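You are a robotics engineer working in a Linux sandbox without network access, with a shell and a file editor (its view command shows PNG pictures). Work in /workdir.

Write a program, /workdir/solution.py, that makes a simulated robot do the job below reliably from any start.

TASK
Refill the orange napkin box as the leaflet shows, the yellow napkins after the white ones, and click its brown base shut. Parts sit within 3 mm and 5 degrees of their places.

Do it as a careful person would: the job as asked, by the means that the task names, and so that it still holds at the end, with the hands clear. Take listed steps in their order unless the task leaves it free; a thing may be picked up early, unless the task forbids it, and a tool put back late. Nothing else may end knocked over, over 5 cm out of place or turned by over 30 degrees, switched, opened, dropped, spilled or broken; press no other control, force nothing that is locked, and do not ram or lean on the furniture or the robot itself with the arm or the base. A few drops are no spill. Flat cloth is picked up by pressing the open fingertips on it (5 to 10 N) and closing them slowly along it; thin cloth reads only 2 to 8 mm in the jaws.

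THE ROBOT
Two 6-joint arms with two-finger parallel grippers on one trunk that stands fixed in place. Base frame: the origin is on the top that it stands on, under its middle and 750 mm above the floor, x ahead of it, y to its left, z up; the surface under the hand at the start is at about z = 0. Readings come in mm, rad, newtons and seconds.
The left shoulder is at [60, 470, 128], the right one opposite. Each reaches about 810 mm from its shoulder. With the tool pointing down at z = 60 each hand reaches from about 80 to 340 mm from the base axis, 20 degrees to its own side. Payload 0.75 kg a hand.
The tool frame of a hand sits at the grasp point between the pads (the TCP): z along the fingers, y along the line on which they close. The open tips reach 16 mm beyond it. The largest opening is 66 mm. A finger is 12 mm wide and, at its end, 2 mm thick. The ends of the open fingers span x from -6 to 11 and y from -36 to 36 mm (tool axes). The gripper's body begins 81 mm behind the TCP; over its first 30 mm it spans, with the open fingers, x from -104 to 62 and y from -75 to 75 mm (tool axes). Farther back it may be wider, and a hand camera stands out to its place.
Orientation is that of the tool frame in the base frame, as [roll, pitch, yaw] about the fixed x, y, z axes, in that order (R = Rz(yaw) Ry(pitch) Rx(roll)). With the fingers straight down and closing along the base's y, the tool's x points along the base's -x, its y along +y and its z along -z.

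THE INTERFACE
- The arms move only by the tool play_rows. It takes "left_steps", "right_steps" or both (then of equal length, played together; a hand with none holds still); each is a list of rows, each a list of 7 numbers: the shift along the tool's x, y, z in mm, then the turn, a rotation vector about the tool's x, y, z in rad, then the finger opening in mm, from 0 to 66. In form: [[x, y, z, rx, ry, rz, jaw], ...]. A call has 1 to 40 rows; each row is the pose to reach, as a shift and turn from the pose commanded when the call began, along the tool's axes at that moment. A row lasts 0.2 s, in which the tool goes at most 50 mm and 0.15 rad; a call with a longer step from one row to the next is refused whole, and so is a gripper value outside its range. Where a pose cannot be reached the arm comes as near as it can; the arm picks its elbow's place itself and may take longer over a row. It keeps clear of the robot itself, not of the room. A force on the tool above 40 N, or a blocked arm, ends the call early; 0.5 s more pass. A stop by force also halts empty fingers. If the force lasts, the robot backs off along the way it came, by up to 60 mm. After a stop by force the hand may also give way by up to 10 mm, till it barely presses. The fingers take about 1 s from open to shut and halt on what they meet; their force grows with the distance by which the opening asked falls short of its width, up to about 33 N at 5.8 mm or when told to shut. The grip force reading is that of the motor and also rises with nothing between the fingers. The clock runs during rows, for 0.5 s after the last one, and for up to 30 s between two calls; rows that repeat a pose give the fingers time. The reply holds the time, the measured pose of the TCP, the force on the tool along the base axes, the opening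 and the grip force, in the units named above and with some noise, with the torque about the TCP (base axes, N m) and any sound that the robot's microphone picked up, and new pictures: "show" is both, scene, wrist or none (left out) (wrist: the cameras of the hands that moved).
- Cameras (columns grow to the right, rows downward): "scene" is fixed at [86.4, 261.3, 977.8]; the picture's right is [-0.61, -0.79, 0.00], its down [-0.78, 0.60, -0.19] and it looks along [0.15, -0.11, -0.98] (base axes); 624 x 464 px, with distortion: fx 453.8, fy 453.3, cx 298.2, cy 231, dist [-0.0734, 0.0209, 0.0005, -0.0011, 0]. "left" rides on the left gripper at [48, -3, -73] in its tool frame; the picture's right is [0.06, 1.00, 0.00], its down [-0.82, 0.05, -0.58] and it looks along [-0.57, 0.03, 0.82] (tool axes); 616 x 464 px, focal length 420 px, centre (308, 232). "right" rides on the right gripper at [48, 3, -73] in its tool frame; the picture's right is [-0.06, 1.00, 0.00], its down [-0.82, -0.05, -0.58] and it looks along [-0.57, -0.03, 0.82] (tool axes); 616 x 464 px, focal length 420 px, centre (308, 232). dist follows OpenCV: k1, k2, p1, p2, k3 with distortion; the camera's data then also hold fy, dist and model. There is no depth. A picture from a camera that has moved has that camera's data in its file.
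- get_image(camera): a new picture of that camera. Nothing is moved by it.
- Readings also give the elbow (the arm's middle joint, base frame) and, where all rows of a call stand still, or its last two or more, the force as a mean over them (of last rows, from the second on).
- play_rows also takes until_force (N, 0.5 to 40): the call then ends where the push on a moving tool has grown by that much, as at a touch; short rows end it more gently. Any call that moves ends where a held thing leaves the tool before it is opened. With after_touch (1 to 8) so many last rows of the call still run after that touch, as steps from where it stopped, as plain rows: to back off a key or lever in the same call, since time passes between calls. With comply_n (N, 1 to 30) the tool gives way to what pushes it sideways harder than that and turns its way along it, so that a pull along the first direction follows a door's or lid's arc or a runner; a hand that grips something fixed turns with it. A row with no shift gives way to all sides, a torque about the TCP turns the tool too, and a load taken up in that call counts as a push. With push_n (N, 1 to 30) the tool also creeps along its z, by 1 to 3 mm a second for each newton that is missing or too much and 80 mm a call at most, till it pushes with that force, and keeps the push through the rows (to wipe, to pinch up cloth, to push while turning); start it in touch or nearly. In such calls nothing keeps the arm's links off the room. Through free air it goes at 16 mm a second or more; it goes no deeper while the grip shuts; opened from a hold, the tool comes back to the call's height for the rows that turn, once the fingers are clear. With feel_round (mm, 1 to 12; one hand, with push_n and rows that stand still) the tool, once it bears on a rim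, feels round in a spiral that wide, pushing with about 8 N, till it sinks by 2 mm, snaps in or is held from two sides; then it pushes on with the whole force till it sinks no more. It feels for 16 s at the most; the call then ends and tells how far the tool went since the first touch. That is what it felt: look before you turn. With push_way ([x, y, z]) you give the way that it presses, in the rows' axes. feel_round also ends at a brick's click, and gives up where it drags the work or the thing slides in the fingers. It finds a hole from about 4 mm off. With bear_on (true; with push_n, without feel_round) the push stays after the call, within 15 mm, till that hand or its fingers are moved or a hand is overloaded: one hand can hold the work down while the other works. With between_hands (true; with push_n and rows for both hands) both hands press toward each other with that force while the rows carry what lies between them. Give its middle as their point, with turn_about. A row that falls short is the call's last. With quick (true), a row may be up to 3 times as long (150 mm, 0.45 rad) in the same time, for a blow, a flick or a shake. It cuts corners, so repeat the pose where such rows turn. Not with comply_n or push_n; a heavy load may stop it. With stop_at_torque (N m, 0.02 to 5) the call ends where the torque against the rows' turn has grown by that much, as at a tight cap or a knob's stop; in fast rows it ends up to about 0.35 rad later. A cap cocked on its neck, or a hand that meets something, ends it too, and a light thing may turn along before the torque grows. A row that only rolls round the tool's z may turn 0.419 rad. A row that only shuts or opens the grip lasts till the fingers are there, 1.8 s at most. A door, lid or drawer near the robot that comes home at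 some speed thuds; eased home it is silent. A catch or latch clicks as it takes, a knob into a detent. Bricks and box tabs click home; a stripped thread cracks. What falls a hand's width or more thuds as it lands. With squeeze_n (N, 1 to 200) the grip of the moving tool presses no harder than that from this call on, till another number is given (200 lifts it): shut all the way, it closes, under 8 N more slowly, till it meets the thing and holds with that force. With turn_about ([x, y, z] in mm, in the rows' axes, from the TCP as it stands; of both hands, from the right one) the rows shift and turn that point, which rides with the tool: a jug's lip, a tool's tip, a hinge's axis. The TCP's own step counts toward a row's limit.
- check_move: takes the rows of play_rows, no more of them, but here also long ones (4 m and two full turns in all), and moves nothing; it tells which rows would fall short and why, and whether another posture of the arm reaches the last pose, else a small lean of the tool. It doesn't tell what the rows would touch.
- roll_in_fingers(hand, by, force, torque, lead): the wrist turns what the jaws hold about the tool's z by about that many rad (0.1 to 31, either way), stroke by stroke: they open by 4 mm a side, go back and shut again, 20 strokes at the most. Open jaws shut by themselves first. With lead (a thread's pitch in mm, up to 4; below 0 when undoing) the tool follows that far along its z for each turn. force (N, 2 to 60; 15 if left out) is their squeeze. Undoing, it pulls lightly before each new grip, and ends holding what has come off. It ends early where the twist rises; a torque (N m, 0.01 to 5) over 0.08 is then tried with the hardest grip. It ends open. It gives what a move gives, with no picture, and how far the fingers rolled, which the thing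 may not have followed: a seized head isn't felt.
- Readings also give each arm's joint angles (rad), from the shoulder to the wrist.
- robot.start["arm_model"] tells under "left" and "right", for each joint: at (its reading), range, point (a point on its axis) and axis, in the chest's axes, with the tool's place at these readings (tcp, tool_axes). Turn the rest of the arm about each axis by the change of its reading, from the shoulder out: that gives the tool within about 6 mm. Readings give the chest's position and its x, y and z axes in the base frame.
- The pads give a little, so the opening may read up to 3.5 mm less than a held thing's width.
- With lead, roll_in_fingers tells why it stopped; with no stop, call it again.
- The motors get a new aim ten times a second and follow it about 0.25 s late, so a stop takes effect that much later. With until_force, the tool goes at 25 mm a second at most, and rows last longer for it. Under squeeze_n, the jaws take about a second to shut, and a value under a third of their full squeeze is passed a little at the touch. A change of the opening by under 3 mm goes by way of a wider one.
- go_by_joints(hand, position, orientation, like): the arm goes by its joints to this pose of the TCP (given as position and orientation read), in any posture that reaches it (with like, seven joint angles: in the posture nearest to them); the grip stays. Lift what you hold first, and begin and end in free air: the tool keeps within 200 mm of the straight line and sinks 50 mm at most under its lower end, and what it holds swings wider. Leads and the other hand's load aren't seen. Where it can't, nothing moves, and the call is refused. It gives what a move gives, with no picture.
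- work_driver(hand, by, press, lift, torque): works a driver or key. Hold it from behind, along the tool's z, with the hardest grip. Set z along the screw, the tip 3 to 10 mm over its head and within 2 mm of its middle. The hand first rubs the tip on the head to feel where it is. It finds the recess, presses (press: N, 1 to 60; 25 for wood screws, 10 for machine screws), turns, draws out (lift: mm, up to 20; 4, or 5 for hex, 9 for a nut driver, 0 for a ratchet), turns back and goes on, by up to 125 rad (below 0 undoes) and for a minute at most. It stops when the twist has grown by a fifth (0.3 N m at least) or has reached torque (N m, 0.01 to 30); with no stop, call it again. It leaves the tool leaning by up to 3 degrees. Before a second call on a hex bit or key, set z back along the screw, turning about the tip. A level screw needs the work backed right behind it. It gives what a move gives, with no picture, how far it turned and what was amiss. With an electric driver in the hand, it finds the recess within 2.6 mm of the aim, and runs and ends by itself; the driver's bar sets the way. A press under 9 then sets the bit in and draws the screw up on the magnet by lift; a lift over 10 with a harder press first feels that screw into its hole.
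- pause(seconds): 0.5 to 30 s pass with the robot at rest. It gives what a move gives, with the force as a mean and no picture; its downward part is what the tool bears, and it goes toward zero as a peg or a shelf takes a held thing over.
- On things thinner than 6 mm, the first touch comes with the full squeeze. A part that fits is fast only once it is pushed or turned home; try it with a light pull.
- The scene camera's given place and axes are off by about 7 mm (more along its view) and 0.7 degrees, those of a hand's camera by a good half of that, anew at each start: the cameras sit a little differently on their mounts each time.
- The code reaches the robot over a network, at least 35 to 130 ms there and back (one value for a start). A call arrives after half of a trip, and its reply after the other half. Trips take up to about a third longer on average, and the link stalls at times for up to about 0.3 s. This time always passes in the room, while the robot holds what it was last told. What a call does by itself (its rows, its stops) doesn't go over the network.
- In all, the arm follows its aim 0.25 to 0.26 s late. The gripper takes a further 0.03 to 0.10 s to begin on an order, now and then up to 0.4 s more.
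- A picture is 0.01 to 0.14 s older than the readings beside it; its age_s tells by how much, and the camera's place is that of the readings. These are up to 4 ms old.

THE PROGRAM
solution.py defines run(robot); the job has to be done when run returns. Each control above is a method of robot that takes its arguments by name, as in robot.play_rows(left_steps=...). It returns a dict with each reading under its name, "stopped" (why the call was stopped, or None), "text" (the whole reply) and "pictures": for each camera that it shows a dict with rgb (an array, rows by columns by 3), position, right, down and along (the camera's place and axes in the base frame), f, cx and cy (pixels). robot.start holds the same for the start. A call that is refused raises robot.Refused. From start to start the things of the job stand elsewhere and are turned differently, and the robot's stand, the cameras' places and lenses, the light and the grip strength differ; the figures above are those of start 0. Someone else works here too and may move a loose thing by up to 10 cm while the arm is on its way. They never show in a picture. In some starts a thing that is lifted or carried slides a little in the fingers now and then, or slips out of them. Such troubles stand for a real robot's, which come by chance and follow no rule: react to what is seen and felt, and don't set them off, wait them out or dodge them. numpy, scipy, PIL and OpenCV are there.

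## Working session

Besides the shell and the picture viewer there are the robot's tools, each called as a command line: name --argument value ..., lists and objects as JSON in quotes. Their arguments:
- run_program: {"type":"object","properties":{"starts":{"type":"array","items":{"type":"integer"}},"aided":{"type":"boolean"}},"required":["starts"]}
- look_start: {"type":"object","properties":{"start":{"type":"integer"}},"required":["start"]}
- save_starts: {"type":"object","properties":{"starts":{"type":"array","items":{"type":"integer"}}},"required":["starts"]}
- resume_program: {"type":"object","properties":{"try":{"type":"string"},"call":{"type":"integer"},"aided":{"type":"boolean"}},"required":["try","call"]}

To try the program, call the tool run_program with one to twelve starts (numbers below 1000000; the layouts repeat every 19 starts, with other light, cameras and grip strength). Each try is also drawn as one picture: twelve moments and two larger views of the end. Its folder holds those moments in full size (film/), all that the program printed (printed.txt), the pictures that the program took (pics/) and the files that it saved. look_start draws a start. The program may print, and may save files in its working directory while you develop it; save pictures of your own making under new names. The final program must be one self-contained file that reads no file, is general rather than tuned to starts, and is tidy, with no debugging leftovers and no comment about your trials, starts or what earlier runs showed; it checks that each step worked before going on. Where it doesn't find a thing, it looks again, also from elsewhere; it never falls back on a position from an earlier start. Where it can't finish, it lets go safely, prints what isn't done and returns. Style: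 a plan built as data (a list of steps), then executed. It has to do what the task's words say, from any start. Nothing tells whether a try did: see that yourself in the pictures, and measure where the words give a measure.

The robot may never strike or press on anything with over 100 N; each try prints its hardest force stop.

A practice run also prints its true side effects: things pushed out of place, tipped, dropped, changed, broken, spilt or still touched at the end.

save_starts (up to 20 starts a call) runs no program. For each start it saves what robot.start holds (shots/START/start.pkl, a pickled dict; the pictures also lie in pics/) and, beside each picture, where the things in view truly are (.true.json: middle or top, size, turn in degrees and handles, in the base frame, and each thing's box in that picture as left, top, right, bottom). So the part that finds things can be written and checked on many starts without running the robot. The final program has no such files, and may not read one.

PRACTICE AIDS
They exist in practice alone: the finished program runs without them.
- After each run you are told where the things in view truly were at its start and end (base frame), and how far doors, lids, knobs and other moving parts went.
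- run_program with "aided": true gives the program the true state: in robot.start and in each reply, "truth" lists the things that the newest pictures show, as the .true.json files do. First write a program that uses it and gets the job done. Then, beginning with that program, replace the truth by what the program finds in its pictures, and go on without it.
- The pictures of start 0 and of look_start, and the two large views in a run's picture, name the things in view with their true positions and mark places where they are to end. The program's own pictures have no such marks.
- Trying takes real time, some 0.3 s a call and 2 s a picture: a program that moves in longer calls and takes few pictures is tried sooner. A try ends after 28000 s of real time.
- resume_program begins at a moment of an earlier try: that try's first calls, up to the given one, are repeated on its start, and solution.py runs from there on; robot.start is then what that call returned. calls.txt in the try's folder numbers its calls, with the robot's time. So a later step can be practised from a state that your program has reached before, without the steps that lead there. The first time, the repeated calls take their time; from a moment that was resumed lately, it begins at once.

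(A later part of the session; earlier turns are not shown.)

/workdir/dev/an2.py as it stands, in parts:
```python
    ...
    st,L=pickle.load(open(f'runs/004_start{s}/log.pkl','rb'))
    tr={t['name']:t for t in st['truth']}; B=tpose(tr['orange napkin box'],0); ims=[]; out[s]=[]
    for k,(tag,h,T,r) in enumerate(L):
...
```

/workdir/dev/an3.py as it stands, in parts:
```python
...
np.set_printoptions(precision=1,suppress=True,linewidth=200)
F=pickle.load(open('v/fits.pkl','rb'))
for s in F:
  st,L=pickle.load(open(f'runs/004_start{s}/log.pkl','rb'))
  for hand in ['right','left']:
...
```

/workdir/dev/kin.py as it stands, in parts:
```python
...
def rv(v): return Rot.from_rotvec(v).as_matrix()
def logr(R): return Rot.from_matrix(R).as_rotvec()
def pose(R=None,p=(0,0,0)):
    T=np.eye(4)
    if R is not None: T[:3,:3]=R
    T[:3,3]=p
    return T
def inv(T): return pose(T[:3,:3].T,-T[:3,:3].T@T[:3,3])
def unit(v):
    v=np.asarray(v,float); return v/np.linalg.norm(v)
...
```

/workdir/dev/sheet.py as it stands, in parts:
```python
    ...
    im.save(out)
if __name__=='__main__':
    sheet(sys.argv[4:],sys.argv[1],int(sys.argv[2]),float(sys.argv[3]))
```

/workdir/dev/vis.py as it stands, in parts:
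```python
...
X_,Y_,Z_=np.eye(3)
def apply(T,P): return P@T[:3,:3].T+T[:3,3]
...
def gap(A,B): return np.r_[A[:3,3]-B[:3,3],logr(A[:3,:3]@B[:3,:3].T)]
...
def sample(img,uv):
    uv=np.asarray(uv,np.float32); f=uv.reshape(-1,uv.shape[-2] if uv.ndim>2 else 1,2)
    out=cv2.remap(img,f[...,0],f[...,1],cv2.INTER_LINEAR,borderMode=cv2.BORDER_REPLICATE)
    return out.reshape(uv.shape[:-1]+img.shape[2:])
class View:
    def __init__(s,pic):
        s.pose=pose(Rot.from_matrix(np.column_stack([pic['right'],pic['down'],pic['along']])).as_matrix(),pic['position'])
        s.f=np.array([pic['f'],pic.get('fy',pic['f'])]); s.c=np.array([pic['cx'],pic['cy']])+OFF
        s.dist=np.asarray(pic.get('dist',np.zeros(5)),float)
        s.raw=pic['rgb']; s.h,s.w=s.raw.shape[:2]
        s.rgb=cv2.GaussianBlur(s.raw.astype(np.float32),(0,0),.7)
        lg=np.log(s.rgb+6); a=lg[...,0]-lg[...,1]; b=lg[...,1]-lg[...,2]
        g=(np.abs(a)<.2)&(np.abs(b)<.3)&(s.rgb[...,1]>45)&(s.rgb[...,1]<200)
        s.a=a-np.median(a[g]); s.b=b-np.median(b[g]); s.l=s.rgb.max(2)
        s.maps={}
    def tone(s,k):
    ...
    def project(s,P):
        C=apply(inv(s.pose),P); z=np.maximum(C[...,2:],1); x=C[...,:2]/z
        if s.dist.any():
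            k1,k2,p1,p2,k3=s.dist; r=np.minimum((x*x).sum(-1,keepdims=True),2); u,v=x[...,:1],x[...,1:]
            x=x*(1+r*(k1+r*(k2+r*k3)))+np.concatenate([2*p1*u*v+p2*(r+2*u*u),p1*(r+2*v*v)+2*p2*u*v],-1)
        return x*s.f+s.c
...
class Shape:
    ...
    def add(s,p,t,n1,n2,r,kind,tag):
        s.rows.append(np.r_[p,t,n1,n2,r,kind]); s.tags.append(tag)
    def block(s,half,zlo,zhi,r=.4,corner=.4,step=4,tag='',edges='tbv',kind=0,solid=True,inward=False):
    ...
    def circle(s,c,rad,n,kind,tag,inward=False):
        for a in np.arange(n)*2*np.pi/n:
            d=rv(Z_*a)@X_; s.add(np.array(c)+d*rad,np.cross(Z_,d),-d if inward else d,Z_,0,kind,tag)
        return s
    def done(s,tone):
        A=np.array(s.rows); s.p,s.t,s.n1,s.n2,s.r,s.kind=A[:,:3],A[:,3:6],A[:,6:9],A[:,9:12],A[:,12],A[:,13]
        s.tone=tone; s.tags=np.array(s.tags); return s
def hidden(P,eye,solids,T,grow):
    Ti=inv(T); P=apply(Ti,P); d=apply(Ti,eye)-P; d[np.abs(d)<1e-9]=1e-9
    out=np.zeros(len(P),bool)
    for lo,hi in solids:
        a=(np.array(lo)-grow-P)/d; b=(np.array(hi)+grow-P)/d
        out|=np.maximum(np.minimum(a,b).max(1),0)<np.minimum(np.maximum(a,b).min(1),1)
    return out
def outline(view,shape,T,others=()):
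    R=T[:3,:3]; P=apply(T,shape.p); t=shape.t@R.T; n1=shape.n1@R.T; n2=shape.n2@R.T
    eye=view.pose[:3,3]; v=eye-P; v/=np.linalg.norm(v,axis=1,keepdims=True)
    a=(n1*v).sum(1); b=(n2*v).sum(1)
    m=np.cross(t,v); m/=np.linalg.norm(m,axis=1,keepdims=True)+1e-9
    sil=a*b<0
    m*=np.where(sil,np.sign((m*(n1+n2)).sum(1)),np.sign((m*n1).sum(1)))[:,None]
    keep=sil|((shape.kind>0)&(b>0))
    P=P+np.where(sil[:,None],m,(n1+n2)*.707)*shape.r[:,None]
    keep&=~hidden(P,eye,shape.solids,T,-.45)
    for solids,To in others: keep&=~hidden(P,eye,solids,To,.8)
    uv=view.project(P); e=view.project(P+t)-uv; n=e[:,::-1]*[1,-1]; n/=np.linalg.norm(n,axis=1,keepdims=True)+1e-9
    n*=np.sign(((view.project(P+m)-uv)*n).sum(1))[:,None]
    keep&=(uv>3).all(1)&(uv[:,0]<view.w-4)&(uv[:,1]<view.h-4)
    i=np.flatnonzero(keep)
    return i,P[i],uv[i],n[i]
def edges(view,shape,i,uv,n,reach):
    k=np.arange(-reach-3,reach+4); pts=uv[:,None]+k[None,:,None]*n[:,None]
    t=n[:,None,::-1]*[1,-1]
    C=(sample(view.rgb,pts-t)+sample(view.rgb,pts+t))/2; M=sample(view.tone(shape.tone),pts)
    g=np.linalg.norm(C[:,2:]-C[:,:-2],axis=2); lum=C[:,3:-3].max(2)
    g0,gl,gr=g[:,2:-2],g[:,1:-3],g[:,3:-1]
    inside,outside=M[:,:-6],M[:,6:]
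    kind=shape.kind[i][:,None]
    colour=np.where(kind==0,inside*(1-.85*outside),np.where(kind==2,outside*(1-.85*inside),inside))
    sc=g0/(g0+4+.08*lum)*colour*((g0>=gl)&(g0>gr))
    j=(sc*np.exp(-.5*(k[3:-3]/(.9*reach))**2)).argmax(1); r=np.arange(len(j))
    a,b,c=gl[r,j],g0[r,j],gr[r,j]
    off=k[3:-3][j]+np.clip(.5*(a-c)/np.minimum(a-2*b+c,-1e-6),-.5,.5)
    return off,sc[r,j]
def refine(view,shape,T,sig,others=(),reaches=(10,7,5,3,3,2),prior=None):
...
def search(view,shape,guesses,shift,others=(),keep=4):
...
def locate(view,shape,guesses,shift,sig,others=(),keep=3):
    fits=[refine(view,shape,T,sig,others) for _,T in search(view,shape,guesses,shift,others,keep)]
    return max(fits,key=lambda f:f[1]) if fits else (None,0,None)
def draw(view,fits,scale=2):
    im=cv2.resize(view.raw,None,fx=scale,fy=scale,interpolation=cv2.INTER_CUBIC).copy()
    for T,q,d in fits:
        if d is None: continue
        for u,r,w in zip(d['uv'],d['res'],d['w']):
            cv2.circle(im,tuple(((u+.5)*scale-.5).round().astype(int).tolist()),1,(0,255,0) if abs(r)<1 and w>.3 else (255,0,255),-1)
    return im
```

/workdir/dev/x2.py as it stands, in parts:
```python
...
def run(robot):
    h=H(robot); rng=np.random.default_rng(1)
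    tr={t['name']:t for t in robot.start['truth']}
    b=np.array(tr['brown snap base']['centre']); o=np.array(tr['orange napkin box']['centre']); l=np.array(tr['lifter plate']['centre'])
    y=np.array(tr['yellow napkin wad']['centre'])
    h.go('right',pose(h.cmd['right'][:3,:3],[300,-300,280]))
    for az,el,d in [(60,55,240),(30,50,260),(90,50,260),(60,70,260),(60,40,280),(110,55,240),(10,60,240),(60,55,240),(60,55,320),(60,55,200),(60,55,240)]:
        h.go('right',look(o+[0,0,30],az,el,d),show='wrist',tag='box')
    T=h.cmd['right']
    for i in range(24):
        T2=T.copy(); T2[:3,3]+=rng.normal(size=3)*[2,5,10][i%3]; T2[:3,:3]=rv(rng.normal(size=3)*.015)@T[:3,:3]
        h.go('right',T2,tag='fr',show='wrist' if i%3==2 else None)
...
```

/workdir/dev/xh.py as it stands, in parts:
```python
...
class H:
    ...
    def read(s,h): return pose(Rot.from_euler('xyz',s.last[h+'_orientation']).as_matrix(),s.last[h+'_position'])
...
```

View /workdir/v/a.png

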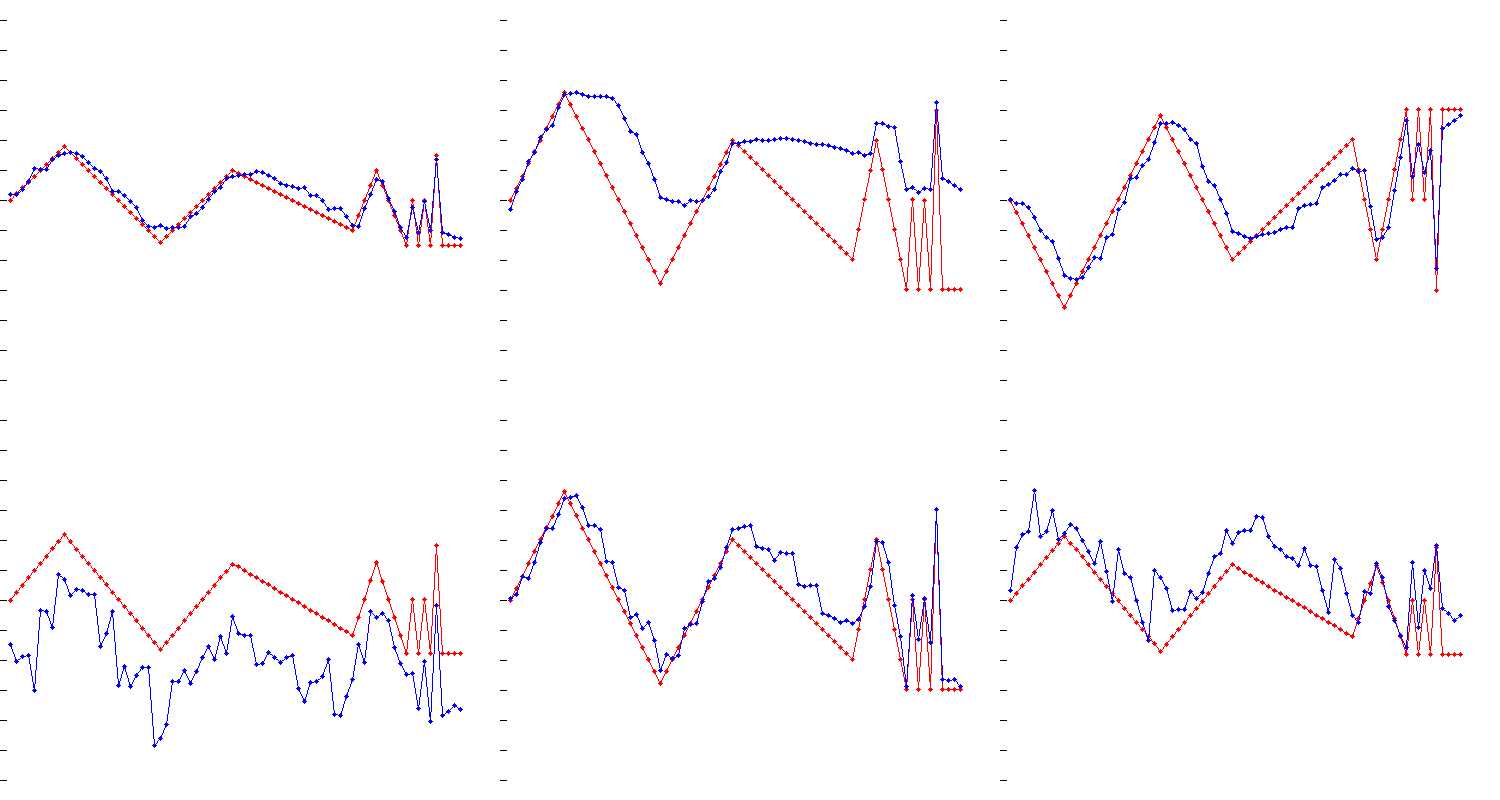

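View /workdir/v/b.png

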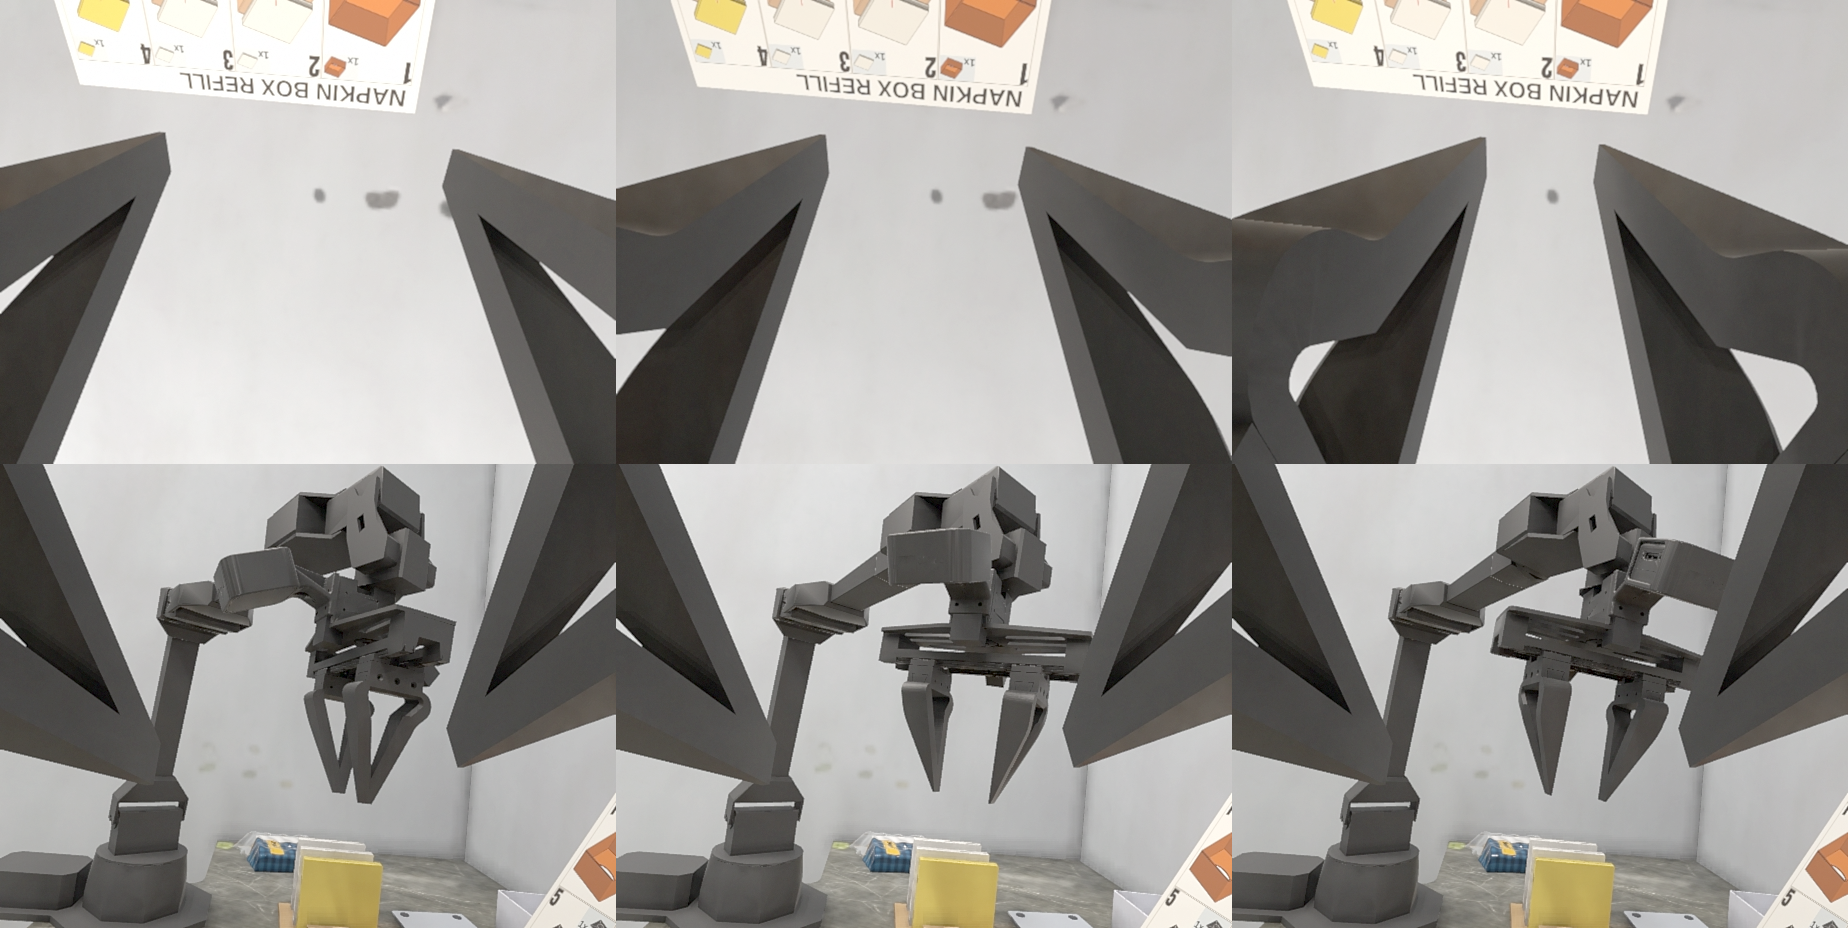

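```bash
cd /workdir; cat > dev/an5.py <<'E'
import pickle,sys
exec(open('dev/kin.py').read()); exec(open('dev/vis.py').read())
from scipy.optimize import least_squares
np.set_printoptions(precision=2,suppress=True,linewidth=200)
st,L=pickle.load(open(f'runs/005_start0/log.pkl','rb'))
def line(img,p,q,reach=14):
    p=np.array(p,float);q=np.array(q,float)
    for it in range(3):
        t=unit(q-p); n=np.array([t[1],-t[0]]); P=p+np.linspace(.12,.9,25)[:,None]*(q-p); k=np.arange(-reach,reach+.1,.25)
        C=sample(img,P[:,None]+k[None,:,None]*n); g=np.abs(C[:,4:]-C[:,:-4]); o=k[2:-2][g.argmax(1)]
        u=np.linspace(.12,.9,25); a=np.polyfit(u,o,1); ok=np.abs(o-np.polyval(a,u))<max(.6,np.median(np.abs(o-np.polyval(a,u)))*2); a=np.polyfit(u[ok],o[ok],1)
        p,q=p+a[1]*n,q+(a[0]+a[1])*n; reach=4
    return p,q
def meet(a,b):
    h=lambda l:np.cross(np.r_[l[0],1],np.r_[l[1],1]); x=np.cross(h(a),h(b)); return x[:2]/x[2]
G={66:[[(0,168),(165,132),(170,172),(55,463)],[(615,205),(453,149),(443,186),(533,463)]],
   46:[[(0,188),(209,134),(212,174),(127,463)],[(615,220),(410,147),(402,184),(477,463)]],
   26:[[(20,211),(253,137),(254,177),(196,463)],[(595,236),(367,144),(362,181),(418,463)]]}
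obs=[]
for tag,h,T,r in L:
    if tag=='jaw' and h=='left' and h in r['pictures']:
        j=round(r['left_grip_width']/2)*2
        if j not in G: continue
        v=View(r['pictures'][h]); img=((v.rgb/255)**1).mean(2).astype(np.float32)
        M=pose(Rot.from_euler('xyz',r[h+'_orientation']).as_matrix(),r[h+'_position']); mount=inv(M)@v.pose
        for sgn,(D,C,B,A) in zip((-1,1),G[j]):
            l1,l2,l3=line(img,D,C,6),line(img,C,B,6),line(img,B,A,6)
            obs.append((j,sgn,l1,l2,l3,meet(l1,l2),meet(l2,l3)))
print(mount)
v.pose=mount
def d2l(p,l): t=unit(l[1]-l[0]); return (p-l[0])@np.array([t[1],-t[0]])
def f(x):
    C=x[0:3];B=x[3:6];D=np.r_[x[6:8],-25];A=np.r_[x[8:10],-25];e=[]
    for j,sgn,l1,l2,l3,c,b in obs:
        pr=lambda P:v.project(np.array([P[0],sgn*(P[1]+j/2)+x[10],P[2]]))
        e+=[*(pr(C)-c),*(pr(B)-b),d2l(pr(D),l1),d2l(pr(A),l3)]
    return np.array(e)
r=least_squares(f,[8,1,16,-6,0,16,20,10,-15,0,0]); print('C',r.x[:3],'B',r.x[3:6],'D',r.x[6:8],'A',r.x[8:10],'dy',r.x[10],'rms',r.fun.std())
print(r.fun.reshape(-1,6))
E
python3 dev/an5.py
```

```text
[[  0.06  -0.82  -0.57  48.51]
 [  1.     0.05   0.04  -2.27]
 [ -0.    -0.57   0.82 -73.62]
 [  0.     0.     0.     1.  ]]
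C [11.01  0.05 17.62] B [ 0.79 -0.08 17.41] D [18.69 20.4 ] A [-14.83   4.16] dy 0.8972685256297191 rms 0.40517595089254443
[[ 0.7   0.22  0.28  0.11  0.23 -0.48]
 [ 0.46 -0.49  0.05  0.34  0.12 -0.16]
 [ 0.36  0.46  0.11 -0.65  0.1  -0.34]
 [ 0.52 -0.49  0.28 -0.43  0.32 -0.58]
 [-0.05  0.81  0.03  0.82  0.2  -0.38]
 [ 0.56 -0.2   0.22 -0.09  0.47 -0.88]
 [ 0.74  0.3   0.27  0.1   0.31 -0.5 ]
 [ 0.47 -0.46  0.2  -0.14 -0.02 -0.16]]
```

```bash
cd /workdir; cat > dev/an6.py <<'E'
import pickle,sys
exec(open('dev/kin.py').read()); exec(open('dev/vis.py').read())
np.set_printoptions(precision=2,suppress=True,linewidth=200)
FING=np.array([[18.69,20.4,-25],[11.0,0.05,17.6],[.8,-.08,17.4],[-14.83,4.16,-25]])
def fingers():
    s=Shape(); eye=np.array([48,0,-73.])
    for sg in(-1,1):
        V=(FING+[0,33,0])*[1,sg,1]; mid=V.mean(0)
        for a,b in zip(V,V[1:]):
            t=unit(b-a)
            for u in np.linspace(.08,.92,int(np.linalg.norm(b-a)/1.2)):
                p=a+u*(b-a); v=unit(eye-p); m=unit(np.cross(t,v)); m*=np.sign(m@(p-mid))
                s.add(p,t,unit(m+v),unit(m-v),0,1,'f')
    return s.done('dark')
F=fingers(); R=[]
for s in range(19):
    st=pickle.load(open(f'shots/{s}/start.pkl','rb'))
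    for h in('left','right'):
        v=View(st['pictures'][h]); M=pose(Rot.from_euler('xyz',st[h+'_orientation']).as_matrix(),st[h+'_position'])
        v.pose=inv(M)@v.pose; sig=[5,5,5,.003,.003,.003]
        fits=[refine(v,F,T,sig,prior=np.eye(4)) for _,T in search(v,F,[pose(p=[0,0,z]) for z in(-6,-3,0,3,6)],36)]
        T,q,d=max(fits,key=lambda f:f[1]); ok=(abs(d['res'])<1)&(d['w']>.3)
        g=gap(T,np.eye(4)); R.append(np.r_[g,q]); print(s,h,'q%.2f rms %.2f'%(q,d['res'][ok].std()),g[:3],np.degrees(g[3:]),v.pose[:3,3])
R=np.array(R); print(R[::2].mean(0),R[1::2].mean(0),R.std(0))
E
python3 dev/an6.py
```

```text
0 left q1.00 rms 0.19 [-0.27  0.91  1.48] [ 0.17 -0.08  0.08] [ 48.41  -2.13 -72.16]
0 right q0.96 rms 0.17 [ 0.67  0.08 -5.59] [-0.02 -0.09 -0.04] [ 49.04   2.44 -72.4 ]
1 left q1.00 rms 0.26 [-1.61  3.11 -1.18] [-0.03 -0.2   0.13] [ 47.41  -3.87 -72.47]
1 right q0.72 rms 0.29 [-5.88  1.69 -0.86] [ 0.07 -0.08  0.01] [ 45.73   3.21 -71.85]
2 left q0.97 rms 0.23 [-1.77 -0.45  4.37] [-0.19  0.02  0.49] [ 48.46  -3.42 -72.37]
2 right q0.94 rms 0.23 [-3.25 -1.38 -1.6 ] [ 0.   -0.05 -0.19] [ 46.71   1.8  -72.47]
3 left q0.99 rms 0.36 [-3.53 -0.3   4.15] [ 0.09 -0.1   0.06] [ 48.4   -2.01 -72.49]
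3 right q0.87 rms 0.30 [-0.92 -0.76  3.97] [ 0.14 -0.11 -0.3 ] [ 48.7    2.12 -72.7 ]
4 left q1.00 rms 0.25 [-1.34 -3.99 -3.34] [ 0.12 -0.11  0.05] [ 48.1   -3.37 -72.59]
4 right q0.92 rms 0.33 [-0.82 -2.42  3.8 ] [ 0.36 -0.17 -0.54] [ 46.99   2.5  -72.7 ]
5 left q0.96 rms 0.33 [-3.41  4.88  1.4 ] [-0.29 -0.09  0.62] [ 46.21  -2.81 -72.38]
5 right q0.94 rms 0.28 [-3.07 -2.78 -6.88] [-0.14 -0.03  0.  ] [ 47.79   4.16 -72.39]
6 left q0.97 rms 0.34 [-3.58 -4.1   3.69] [ 0.12 -0.07  0.12] [ 48.16  -3.92 -72.28]
6 right q0.68 rms 0.20 [-4.82  2.14 -5.  ] [ 0.02 -0.13 -0.02] [ 46.7    1.98 -72.49]
7 left q1.00 rms 0.19 [-2.22  0.36  6.13] [ 0.18 -0.1  -0.14] [ 48.33  -3.44 -72.63]
7 right q0.91 rms 0.27 [-5.8  -2.87 -3.25] [-0.14 -0.07  0.1 ] [ 47.15   1.99 -72.68]
8 left q0.97 rms 0.22 [-3.55  0.56 -2.42] [ 0.19 -0.09 -0.27] [ 47.21  -2.16 -72.49]
8 right q0.92 rms 0.29 [-2.99  0.69  2.52] [-0.07 -0.12  0.03] [ 48.54   3.9  -72.47]
9 left q0.99 rms 0.26 [-6.67 -0.24  5.52] [ 0.26 -0.17 -0.34] [ 46.91  -2.77 -72.28]
9 right q0.83 rms 0.28 [ 3.09 -1.9  -3.42] [-0.02 -0.08 -0.22] [ 47.79   4.15 -72.57]
10 left q0.96 rms 0.30 [ 2.35 -0.29 -2.53] [ 0.01 -0.18 -0.  ] [ 48.21  -3.46 -72.43]
10 right q0.98 rms 0.18 [ 2.22 -2.09 -2.02] [ 0.11 -0.07  0.01] [ 47.5    1.77 -72.68]
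11 left q0.66 rms 0.27 [ 3.64  0.96 -5.83] [ 0.09 -0.08 -0.24] [ 48.69  -2.71 -72.62]
11 right q0.97 rms 0.24 [ 1.76 -0.08 -8.  ] [ 0.05 -0.08 -0.08] [ 48.03   2.11 -72.63]
12 left q0.86 rms 0.49 [-0.83 -0.73  2.93] [ 0.03 -0.16  0.05] [ 47.26  -3.67 -72.69]
12 right q0.56 rms 0.46 [-5.29 -1.99 -3.15] [-0.35  0.12  0.65] [ 46.86   3.36 -72.51]
13 left q0.99 rms 0.32 [-3.05 -2.66 -0.46] [ 0.01 -0.17  0.15] [ 46.79  -2.59 -72.43]
13 right q0.90 rms 0.24 [-0.75  1.31 -2.52] [ 0.03  0.02 -0.2 ] [ 47.91   4.03 -72.43]
14 left q0.98 rms 0.16 [-3.15  3.47  3.09] [0.05 0.01 0.04] [ 47.85  -1.89 -72.38]
14 right q0.93 rms 0.35 [4.01 1.31 1.9 ] [-0.09 -0.08 -0.2 ] [ 49.34   3.32 -72.21]
15 left q0.99 rms 0.19 [-1.11  2.84 -3.27] [-0.24 -0.07  0.35] [ 46.95  -2.42 -72.29]
15 right q0.97 rms 0.21 [-0.26  3.43  0.25] [ 0.08 -0.06 -0.26] [ 48.11   3.89 -72.32]
16 left q1.00 rms 0.25 [ 2.72  0.41 -3.29] [ 0.25 -0.04 -0.25] [ 48.71  -2.32 -72.77]
16 right q0.92 rms 0.23 [ 1.02  1.27 -0.93] [-0.14 -0.12  0.23] [ 48.23   1.71 -72.42]
17 left q0.72 rms 0.28 [-5.71 -4.44 -4.4 ] [ 0.12 -0.11 -0.  ] [ 47.45  -3.55 -72.41]
17 right q0.84 rms 0.41 [-0.39  0.29 -2.57] [-0.22 -0.15  0.32] [ 46.65   3.   -72.63]
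18 left q0.98 rms 0.33 [-6.27  3.11 -1.76] [ 0.1  -0.03  0.12] [ 47.16  -1.81 -72.57]
18 right q0.94 rms 0.18 [-0.6   3.   -3.62] [ 0.05 -0.13 -0.03] [ 48.6    3.69 -72.72]
[-2.07  0.18  0.23  0.   -0.    0.    0.95] [-1.16 -0.06 -1.95 -0.   -0.   -0.    0.88] [2.87 2.27 3.59 0.   0.   0.   0.11]
```

```bash
cd /workdir; python3 - <<'E'
import pickle
exec(open('dev/kin.py').read()); exec(open('dev/vis.py').read())
np.set_printoptions(precision=2,suppress=True,linewidth=200)
st,L=pickle.load(open(f'runs/005_start0/log.pkl','rb'))
st2,L2=pickle.load(open(f'runs/004_start0/log.pkl','rb'))
n=0
for tag,h,T,r in L+L2[:60]:
    if h=='left' and h in r['pictures'] and 'left_position' in r:
        v=View(r['pictures'][h]); M=pose(Rot.from_euler('xyz',r[h+'_orientation']).as_matrix(),r[h+'_position']); m=inv(M)@v.pose
        n+=1
        if n%2: print(tag,r['left_grip_width'],m[:3,3],np.degrees(logr(m[:3,:3])))
E
cat > dev/an7.py <<'E'
import pickle,sys
exec(open('dev/kin.py').read()); src=open('dev/vis.py').read()
np.set_printoptions(precision=2,suppress=True,linewidth=200)
Fs=pickle.load(open('v/fits.pkl','rb'))
LL={s:pickle.load(open(f'runs/004_start{s}/log.pkl','rb'))[1] for s in Fs}
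for gam in (1,1.6,2.2):
  s2=src.replace("s.maps={}","s.maps={}; s.lin=cv2.GaussianBlur(((s.raw/np.float32(255))**GAM).astype(np.float32),(0,0),.6)")
  s2=s2.replace("    a,b,c=gl[r,j],g0[r,j],gr[r,j]\n    off=k[3:-3][j]+np.clip(.5*(a-c)/np.minimum(a-2*b+c,-1e-6),-.5,.5)",
"""    off=k[3:-3][j].astype(float); kk=np.arange(-2.5,2.6,.5)
    for it in range(2):
        pts=uv[:,None]+(off[:,None]+kk)[...,None]*n[:,None]; C=(sample(view.lin,pts-t)+sample(view.lin,pts+t))/2
        d=C[:,-2:].mean(1)-C[:,:2].mean(1); g=np.maximum((np.diff(C,axis=1)*d[:,None]).sum(2),0)**2
        off+=(g*(kk[1:]-.25)).sum(1)/(g.sum(1)+1e-12)""")
  exec(s2); GAM=gam
  for r_,cor in((.5,3),(.5,2),(.5,4),(1,3)):
    BOX=Shape().block(58,0,60,r=r_,corner=cor).done('orange'); R=[];Q=[]
    for s in Fs:
      for k,h,M,C,T,H,q,qq,B in Fs[s][::2]:
        if q<.85: continue
        v=View(LL[s][k][3]['pictures'][h]); T2,q,d=refine(v,BOX,T,[30,30,30,.1,.1,.1],reaches=(3,3,2))
        ok=(abs(d['res'])<1)&(d['w']>.3); R.append(d['res'][ok].std()); Q.append(q)
    print(gam,r_,cor,'rms %.3f med %.3f q %.3f'%(np.mean(R),np.median(R),np.mean(Q)))
E
python3 dev/an7.py
```

```text
jaw 65.8 [ 48.58  -2.3  -73.61] [-28.12 -26.41  83.59]
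jaw 46.1 [ 48.65  -2.29 -73.58] [-28.09 -26.45  83.6 ]
jaw 26.1 [ 48.47  -2.34 -73.61] [-28.15 -26.29  83.61]
jaw 66.0 [ 48.51  -2.27 -73.62] [-28.1  -26.22  83.64]
wad 65.8 [ 48.43  -1.89 -72.73] [-27.99 -26.35  83.55]
lifter 65.8 [ 47.94  -2.22 -72.26] [-28.09 -26.33  83.62]
lifter 65.8 [ 48.64  -3.53 -72.55] [-28.07 -26.41  83.5 ]
base 65.8 [ 48.45  -2.9  -72.61] [-28.06 -26.35  83.56]
box 65.8 [ 48.67  -3.08 -72.85] [-28.03 -26.43  83.59]
box 65.8 [ 48.7   -3.32 -72.88] [-28.   -26.47  83.58]
box 65.8 [ 48.81  -3.15 -72.95] [-28.09 -26.43  83.62]
box 65.8 [ 48.2   -1.99 -73.25] [-28.07 -26.39  83.63]
box 65.8 [ 48.23  -3.73 -73.3 ] [-28.1  -26.44  83.58]
1 0.5 3 rms 0.182 med 0.145 q 0.967
1 0.5 2 rms 0.186 med 0.159 q 0.948
1 0.5 4 rms 0.183 med 0.141 q 0.964
1 1 3 rms 0.171 med 0.141 q 0.969
1.6 0.5 3 rms 0.194 med 0.165 q 0.968
1.6 0.5 2 rms 0.190 med 0.164 q 0.949
1.6 0.5 4 rms 0.192 med 0.158 q 0.961
1.6 1 3 rms 0.178 med 0.141 q 0.970
2.2 0.5 3 rms 0.205 med 0.187 q 0.962
2.2 0.5 2 rms 0.204 med 0.178 q 0.947
2.2 0.5 4 rms 0.206 med 0.174 q 0.958
2.2 1 3 rms 0.193 med 0.159 q 0.966
```

```bash
cd /workdir; cat >> dev/vis.py <<'E'
FING=np.array([[17.1,20.4,-26],[9.4,0,16.5],[-.8,0,16.3],[-16.4,4.2,-26]])
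def fingers():
    s=Shape(); eye=np.array([48,0,-73.])
    for sg in(-1,1):
        V=(FING+[0,33,0])*[1,sg,1]; mid=V.mean(0)
        for a,b in zip(V,V[1:]):
            t=unit(b-a)
            for u in np.linspace(.08,.92,int(np.linalg.norm(b-a)/1.2)):
                p=a+u*(b-a); v=unit(eye-p); m=unit(np.cross(t,v)); m*=np.sign(m@(p-mid))
                s.add(p,t,unit(m+v),unit(m-v),0,1,'f')
    return s.done('dark')
FINGERS=fingers()
def toolpose(r,h): return pose(Rot.from_euler('xyz',r[h+'_orientation']).as_matrix(),r[h+'_position'])
def calib(r,h):
    v=View(r['pictures'][h]); v.pose=inv(toolpose(r,h))@v.pose; sig=[5,5,5,.003,.003,.003]
    fits=[refine(v,FINGERS,T,sig,prior=np.eye(4)) for _,T in search(v,FINGERS,[pose(p=[0,0,z]) for z in(-6,-3,0,3,6)],36)]
    T,q,d=max(fits,key=lambda f:f[1]); v.pose=inv(T)@v.pose
    m=np.zeros((v.h,v.w),np.uint8)
    for sg in(-1,1):
        u=v.project((FING+[0,33,0])*[1,sg,1]); u[0]=u[1]+unit(u[0]-u[1])*900; u[3]=u[2]+unit(u[3]-u[2])*900
        cv2.fillPoly(m,[u.round().astype(np.int32)],1)
    return v.pose,cv2.dilate(m,np.ones((9,9)))>0
E
python3 - <<'E'
s=open('/workdir/dev/vis.py').read()
s=s.replace("    i=np.flatnonzero(keep)\n","    i=np.flatnonzero(keep)\n    if view.mask is not None: i=i[~view.mask[uv[i,1].round().astype(int),uv[i,0].round().astype(int)]]\n").replace("s.maps={}","s.maps={}; s.mask=None")
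open('/workdir/dev/vis.py','w').write(s)
E
cat > dev/an8.py <<'E'
import pickle,sys
exec(open('dev/kin.py').read()); exec(open('dev/vis.py').read())
from PIL import Image
np.set_printoptions(precision=2,suppress=True,linewidth=200)
BOX=Shape().block(58,0,60,r=1,corner=3).done('orange')
BASE=Shape().block(59.5,0,3.5,r=1,corner=4,edges='t').done('brown')
LIFT=Shape().block(52,0,3,r=.5,corner=1,edges='tb').done('dark')
def tpose(t,z): return pose(rv(Z_*np.radians(t['yaw'])),np.r_[t['centre'][:2],z])
def rect(v,T,z,x0,x1,y0,y1,k=10,plane='xy',c=0):
    a,b=np.meshgrid(np.arange(x0,x1,1/k),np.arange(y1,y0,-1/k))
    P=np.stack([a,b,a*0+z],-1) if plane=='xy' else np.stack([a*0+z,a,b],-1) if plane=='yz' else np.stack([a,a*0+z,b],-1)
    uv=v.project(apply(T,P)).astype(np.float32)
    im=cv2.remap(v.raw,uv[...,0],uv[...,1],cv2.INTER_CUBIC); im=(255*np.clip(im/np.percentile(im,99),0,1)**.8).astype(np.uint8)
    for x in range(int(np.ceil(x0/5))*5,int(x1),5):
        for y in range(int(np.ceil(y0/5))*5,int(y1),5):
            cv2.circle(im,(int((x-x0)*k),int((y1-y)*k)),1+(x%10==0 and y%10==0),(0,255,255),-1)
    for x in range(int(np.ceil(x0/10))*10,int(x1),10): cv2.putText(im,str(x),(int((x-x0)*k),12),0,.4,(0,255,0))
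    for y in range(int(np.ceil(y0/10))*10,int(y1),10): cv2.putText(im,str(y),(0,int((y1-y)*k)),0,.4,(0,255,0))
    return im
def face(v,T):
    e=apply(inv(T),v.pose[:3,3]); k=np.round(np.arctan2(e[1],e[0])/(np.pi/2)); return T@pose(rv(Z_*(k+1)*np.pi/2))
if __name__=='__main__':
  L=pickle.load(open('runs/003_start0/log.pkl','rb')); st=pickle.load(open('shots/0/start.pkl','rb'))
  tr={t['name']:t for t in pickle.load(open('runs/004_start0/log.pkl','rb'))[0]['truth']}
  out=[]
  def get(k,shape,T0):
    h=L[k][1]; v=View(L[k][3]['pictures'][h]); v.mask=calib(st,h)[1]
    T,q,d=locate(v,shape,[T0@pose(rv(Z_*a),[0,0,z]) for a in(-.12,0,.12) for z in(-10,0,10)],90,[30,30,30,.1,.1,.1]); print(k,q); return v,face(v,T)
  v,T=get(1,BOX,tpose(tr['orange napkin box'],0)); out.append(rect(v,T,60,30,65,-65,-30,14)); out.append(rect(v,T,60,-65,-30,30,65,14))
  out.append(rect(v,T,2.5,-35,35,-10,60,7))
  v,T=get(3,BASE,tpose(tr['brown snap base'],38)); out.append(rect(v,T,5,-65,-30,-65,-30,14))
  v,T=get(9,LIFT,tpose(tr['lifter plate'],8)@pose(p=[0,0,0])); out.append(rect(v,T,15,-24.5,24.5,-24.5,24.5,10)); out.append(rect(v,T,3,-10,60,-60,10,7))
  Image.fromarray(np.vstack([np.hstack([o[:490,:490] for o in out[:3]]),np.hstack([o[:490,:490] for o in out[3:]])])).save('v/a.png')
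E
python3 dev/an8.py
```

```text
1 1.0
3 0.8421246409416199
9 0.684245765209198
```

View /workdir/v/a.png

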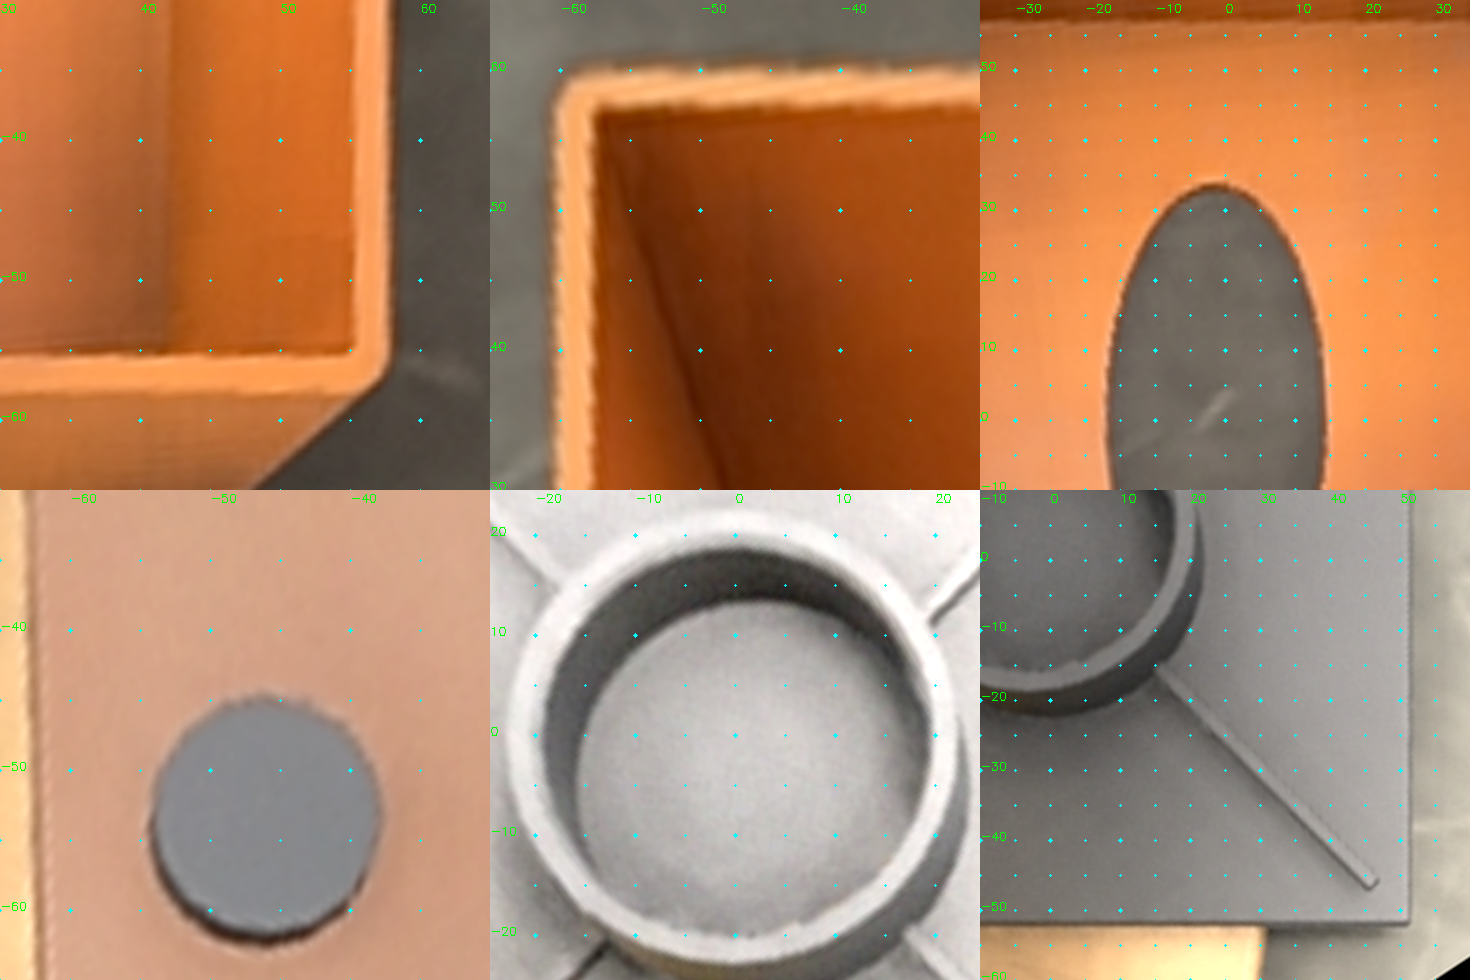

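```bash
cd /workdir; python3 - <<'E'
s=open('/workdir/dev/vis.py').read()
s=s.replace("keep&=~hidden(P,eye,shape.solids,T,-.45)","keep&=~hidden(P+(n1+n2)*(.3+.45*shape.r[:,None]),eye,shape.solids,T,0)")
open('/workdir/dev/vis.py','w').write(s)
E
cat > dev/an9.py <<'E'
exec(open('dev/an8.py').read().split("if __name__")[0])
from scipy.optimize import least_squares
def box(r=.5,cor=3,inner=55.5): return Shape().block(58,0,60,r=r,corner=cor).done('orange')
def base(th=3.5,fx=47,fr=8,fz=5,sk=55,r=.7,cor=4):
    s=Shape().block(59.5,0,th,r=r,corner=cor,edges='tb').block(sk,-8,0,corner=3,edges='b',tag='s')
    for a in(-1,1):
        for b in(-1,1): s.circle([a*fx,b*fx,fz],fr,16,2,'foot'); s.circle([a*fx,b*fx,th],fr,16,3,'foot')
    return s.done('brown')
def lift(th=3,ro=22,ri=19,top=15):
    return Shape().block(52,0,th,r=.3,corner=.5,edges='tb').circle([0,0,top],ro,36,1,'ro').circle([0,0,top],ri,36,1,'ri',True).done('dark')
def base(th=3.5,fx=47,fr=8,fz=5,sk=55,r=.7,cor=4):
    s=Shape().block(59.5,0,th,r=r,corner=cor,edges='tb').block(sk,-8,0,corner=3,edges='b',tag='s')
    for a in(-1,1):
        for b in(-1,1): s.circle([a*fx,b*fx,fz],fr,16,2,'foot')
    return s.done('brown')
data={'box':[],'base':[],'lifter':[]}
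for s in [0,1,7]:
    st,L=pickle.load(open(f'runs/004_start{s}/log.pkl','rb')); tr={t['name']:t for t in st['truth']}
    cal={h:calib(st,h) for h in('left','right')}
    for k,(tag,h,T,r) in enumerate(L):
        if tag in data and h in r['pictures']:
            v=View(r['pictures'][h]); v.mask=cal[h][1]; v.pose=toolpose(r,h)@cal[h][0]
            T0=tpose(tr[{'box':'orange napkin box','base':'brown snap base','lifter':'lifter plate'}[tag]],{'box':0,'base':38,'lifter':8}[tag])
            sh={'box':box,'base':base,'lifter':lift}[tag]()
            T,q,d=locate(v,sh,[T0@pose(rv(Z_*a),[0,0,z]) for a in(-.12,0,.12) for z in(-10,0,10)],90,[30,30,30,.1,.1,.1]); v.maps.pop(('ev',sh.tone))
            data[tag].append((v,T,q,s,k,h,T0,r))
for tag,mk,x0 in(('box',box,[.5,3]),('base',base,[3.5,47,8,5,55]),('lifter',lift,[3,22,19,15])):
    print(tag,np.array([d[2] for d in data[tag]])); x=np.array(x0,float)
    for it in range(4):
        sh=mk(*x); shs=[mk(*(x+e*1e-3)) for e in np.eye(len(x))]; H=np.eye(len(x))*.5; g=np.zeros(len(x)); rms=[]
        for v,T,q,*_ in data[tag]:
            if q<.6: continue
            T,q,d=refine(v,sh,T,[30,30,30,.1,.1,.1],reaches=(4,3,2,2)); cols=[]
            for s2 in shs:
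                if len(s2.p)!=len(sh.p): cols.append(0*d['res']); continue
                i,P,uv,n=outline(v,s2,T); i0,P0,uv0,n0=outline(v,sh,T); a=np.zeros(len(sh.p)); c,ia,ib=np.intersect1d(i,i0,return_indices=True)
                a[c]=((uv[ia]-uv0[ib])*n0[ib]).sum(1)*1000; cols.append(a[d['i']])
            A=np.array(cols).T; w=np.sqrt(d['w']/(1+(d['res']/.6)**2)**2); J=d['J']*w[:,None]; A*=w[:,None]; y=d['res']*w
            A-=J@np.linalg.lstsq(J,A,rcond=None)[0]; H+=A.T@A; g+=A.T@y; rms.append(np.sqrt((y**2).sum()/(w**2).sum()))
        x+=np.linalg.solve(H,g); print('  ',x,np.mean(rms).round(3),np.sqrt(np.diag(np.linalg.inv(H)))*.5)
for k in data:
    for d in data[k]: d[0].maps={}
pickle.dump({k:[(d[0].pose,)+d[1:7]+({a:b for a,b in d[7].items() if a!='pictures'},) for d in v] for k,v in data.items()},open('v/fits2.pkl','wb'))
ims=[]
for tag,mk,k in(('base',base,0),('base',base,3),('lifter',lift,0),('lifter',lift,4)):
    v,T=data[tag][k][:2]; c=v.project(T[:3,3]); x,y=np.clip((c*3).astype(int)-[420,350],0,[1000,690]); ims.append(draw(v,[refine(v,mk(),T,[30,30,30,.1,.1,.1])],3)[y:y+700,x:x+840])
Image.fromarray(np.vstack([np.hstack(ims[:2]),np.hstack(ims[2:])])).resize((1344,1120)).save('v/a.png')
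E
time python3 dev/an9.py
```

```text
box [0.9  1.   0.97 0.89 1.   0.91 1.   0.94 0.99 0.96 0.98 0.81 0.99 0.89 0.88 0.87 0.78 0.95 0.76 0.93 0.97 0.99 0.9  0.98 0.86 1.   0.88 0.92 1.   0.99 1.   0.99 1.   0.95 0.89 0.85 0.96 0.89 0.98
 0.84 0.98 0.68 1.   1.   1.   0.93 1.   1.   1.   1.   1.   1.   0.99 1.   1.   0.9  0.98 1.   1.   0.99 0.92 0.78 0.78]
   [1.09 3.26] 0.14 [0.1 0.1]
   [1.31 3.37] 0.128 [0.09 0.1 ]
   [1.39 3.42] 0.126 [0.09 0.1 ]
   [1.42 3.43] 0.126 [0.09 0.1 ]
base [0.37 0.42 0.44 0.38 0.46 0.39 0.45 0.39 0.43 0.5  0.32 0.36 0.43 0.4  0.39]
   [ 3.5 47.   8.   5.  55. ] nan [0.71 0.71 0.71 0.71 0.71]
   [ 3.5 47.   8.   5.  55. ] nan [0.71 0.71 0.71 0.71 0.71]
   [ 3.5 47.   8.   5.  55. ] nan [0.71 0.71 0.71 0.71 0.71]
   [ 3.5 47.   8.   5.  55. ] nan [0.71 0.71 0.71 0.71 0.71]
lifter [0.73 0.61 0.61 0.72 0.69 0.72 0.79 0.66 0.58]
   [ 2.67 22.39 19.39 14.4 ] 0.239 [0.46 0.06 0.06 0.33]
   [ 2.37 22.51 19.53 14.1 ] 0.2 [0.41 0.04 0.05 0.28]
   [ 2.07 22.55 19.61 13.87] 0.179 [0.4  0.04 0.04 0.27]
   [ 1.86 22.56 19.66 13.72] 0.169 [0.4  0.04 0.04 0.27]
numpy/_core/fromnumeric.py:3860: RuntimeWarning: Mean of empty slice.
  return _methods._mean(a, axis=axis, dtype=dtype,
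numpy/_core/_methods.py:144: RuntimeWarning: invalid value encountered in scalar divide
  ret = ret.dtype.type(ret / rcount)

real	0m21.795s
user	0m21.477s
sys	0m2.287s
```

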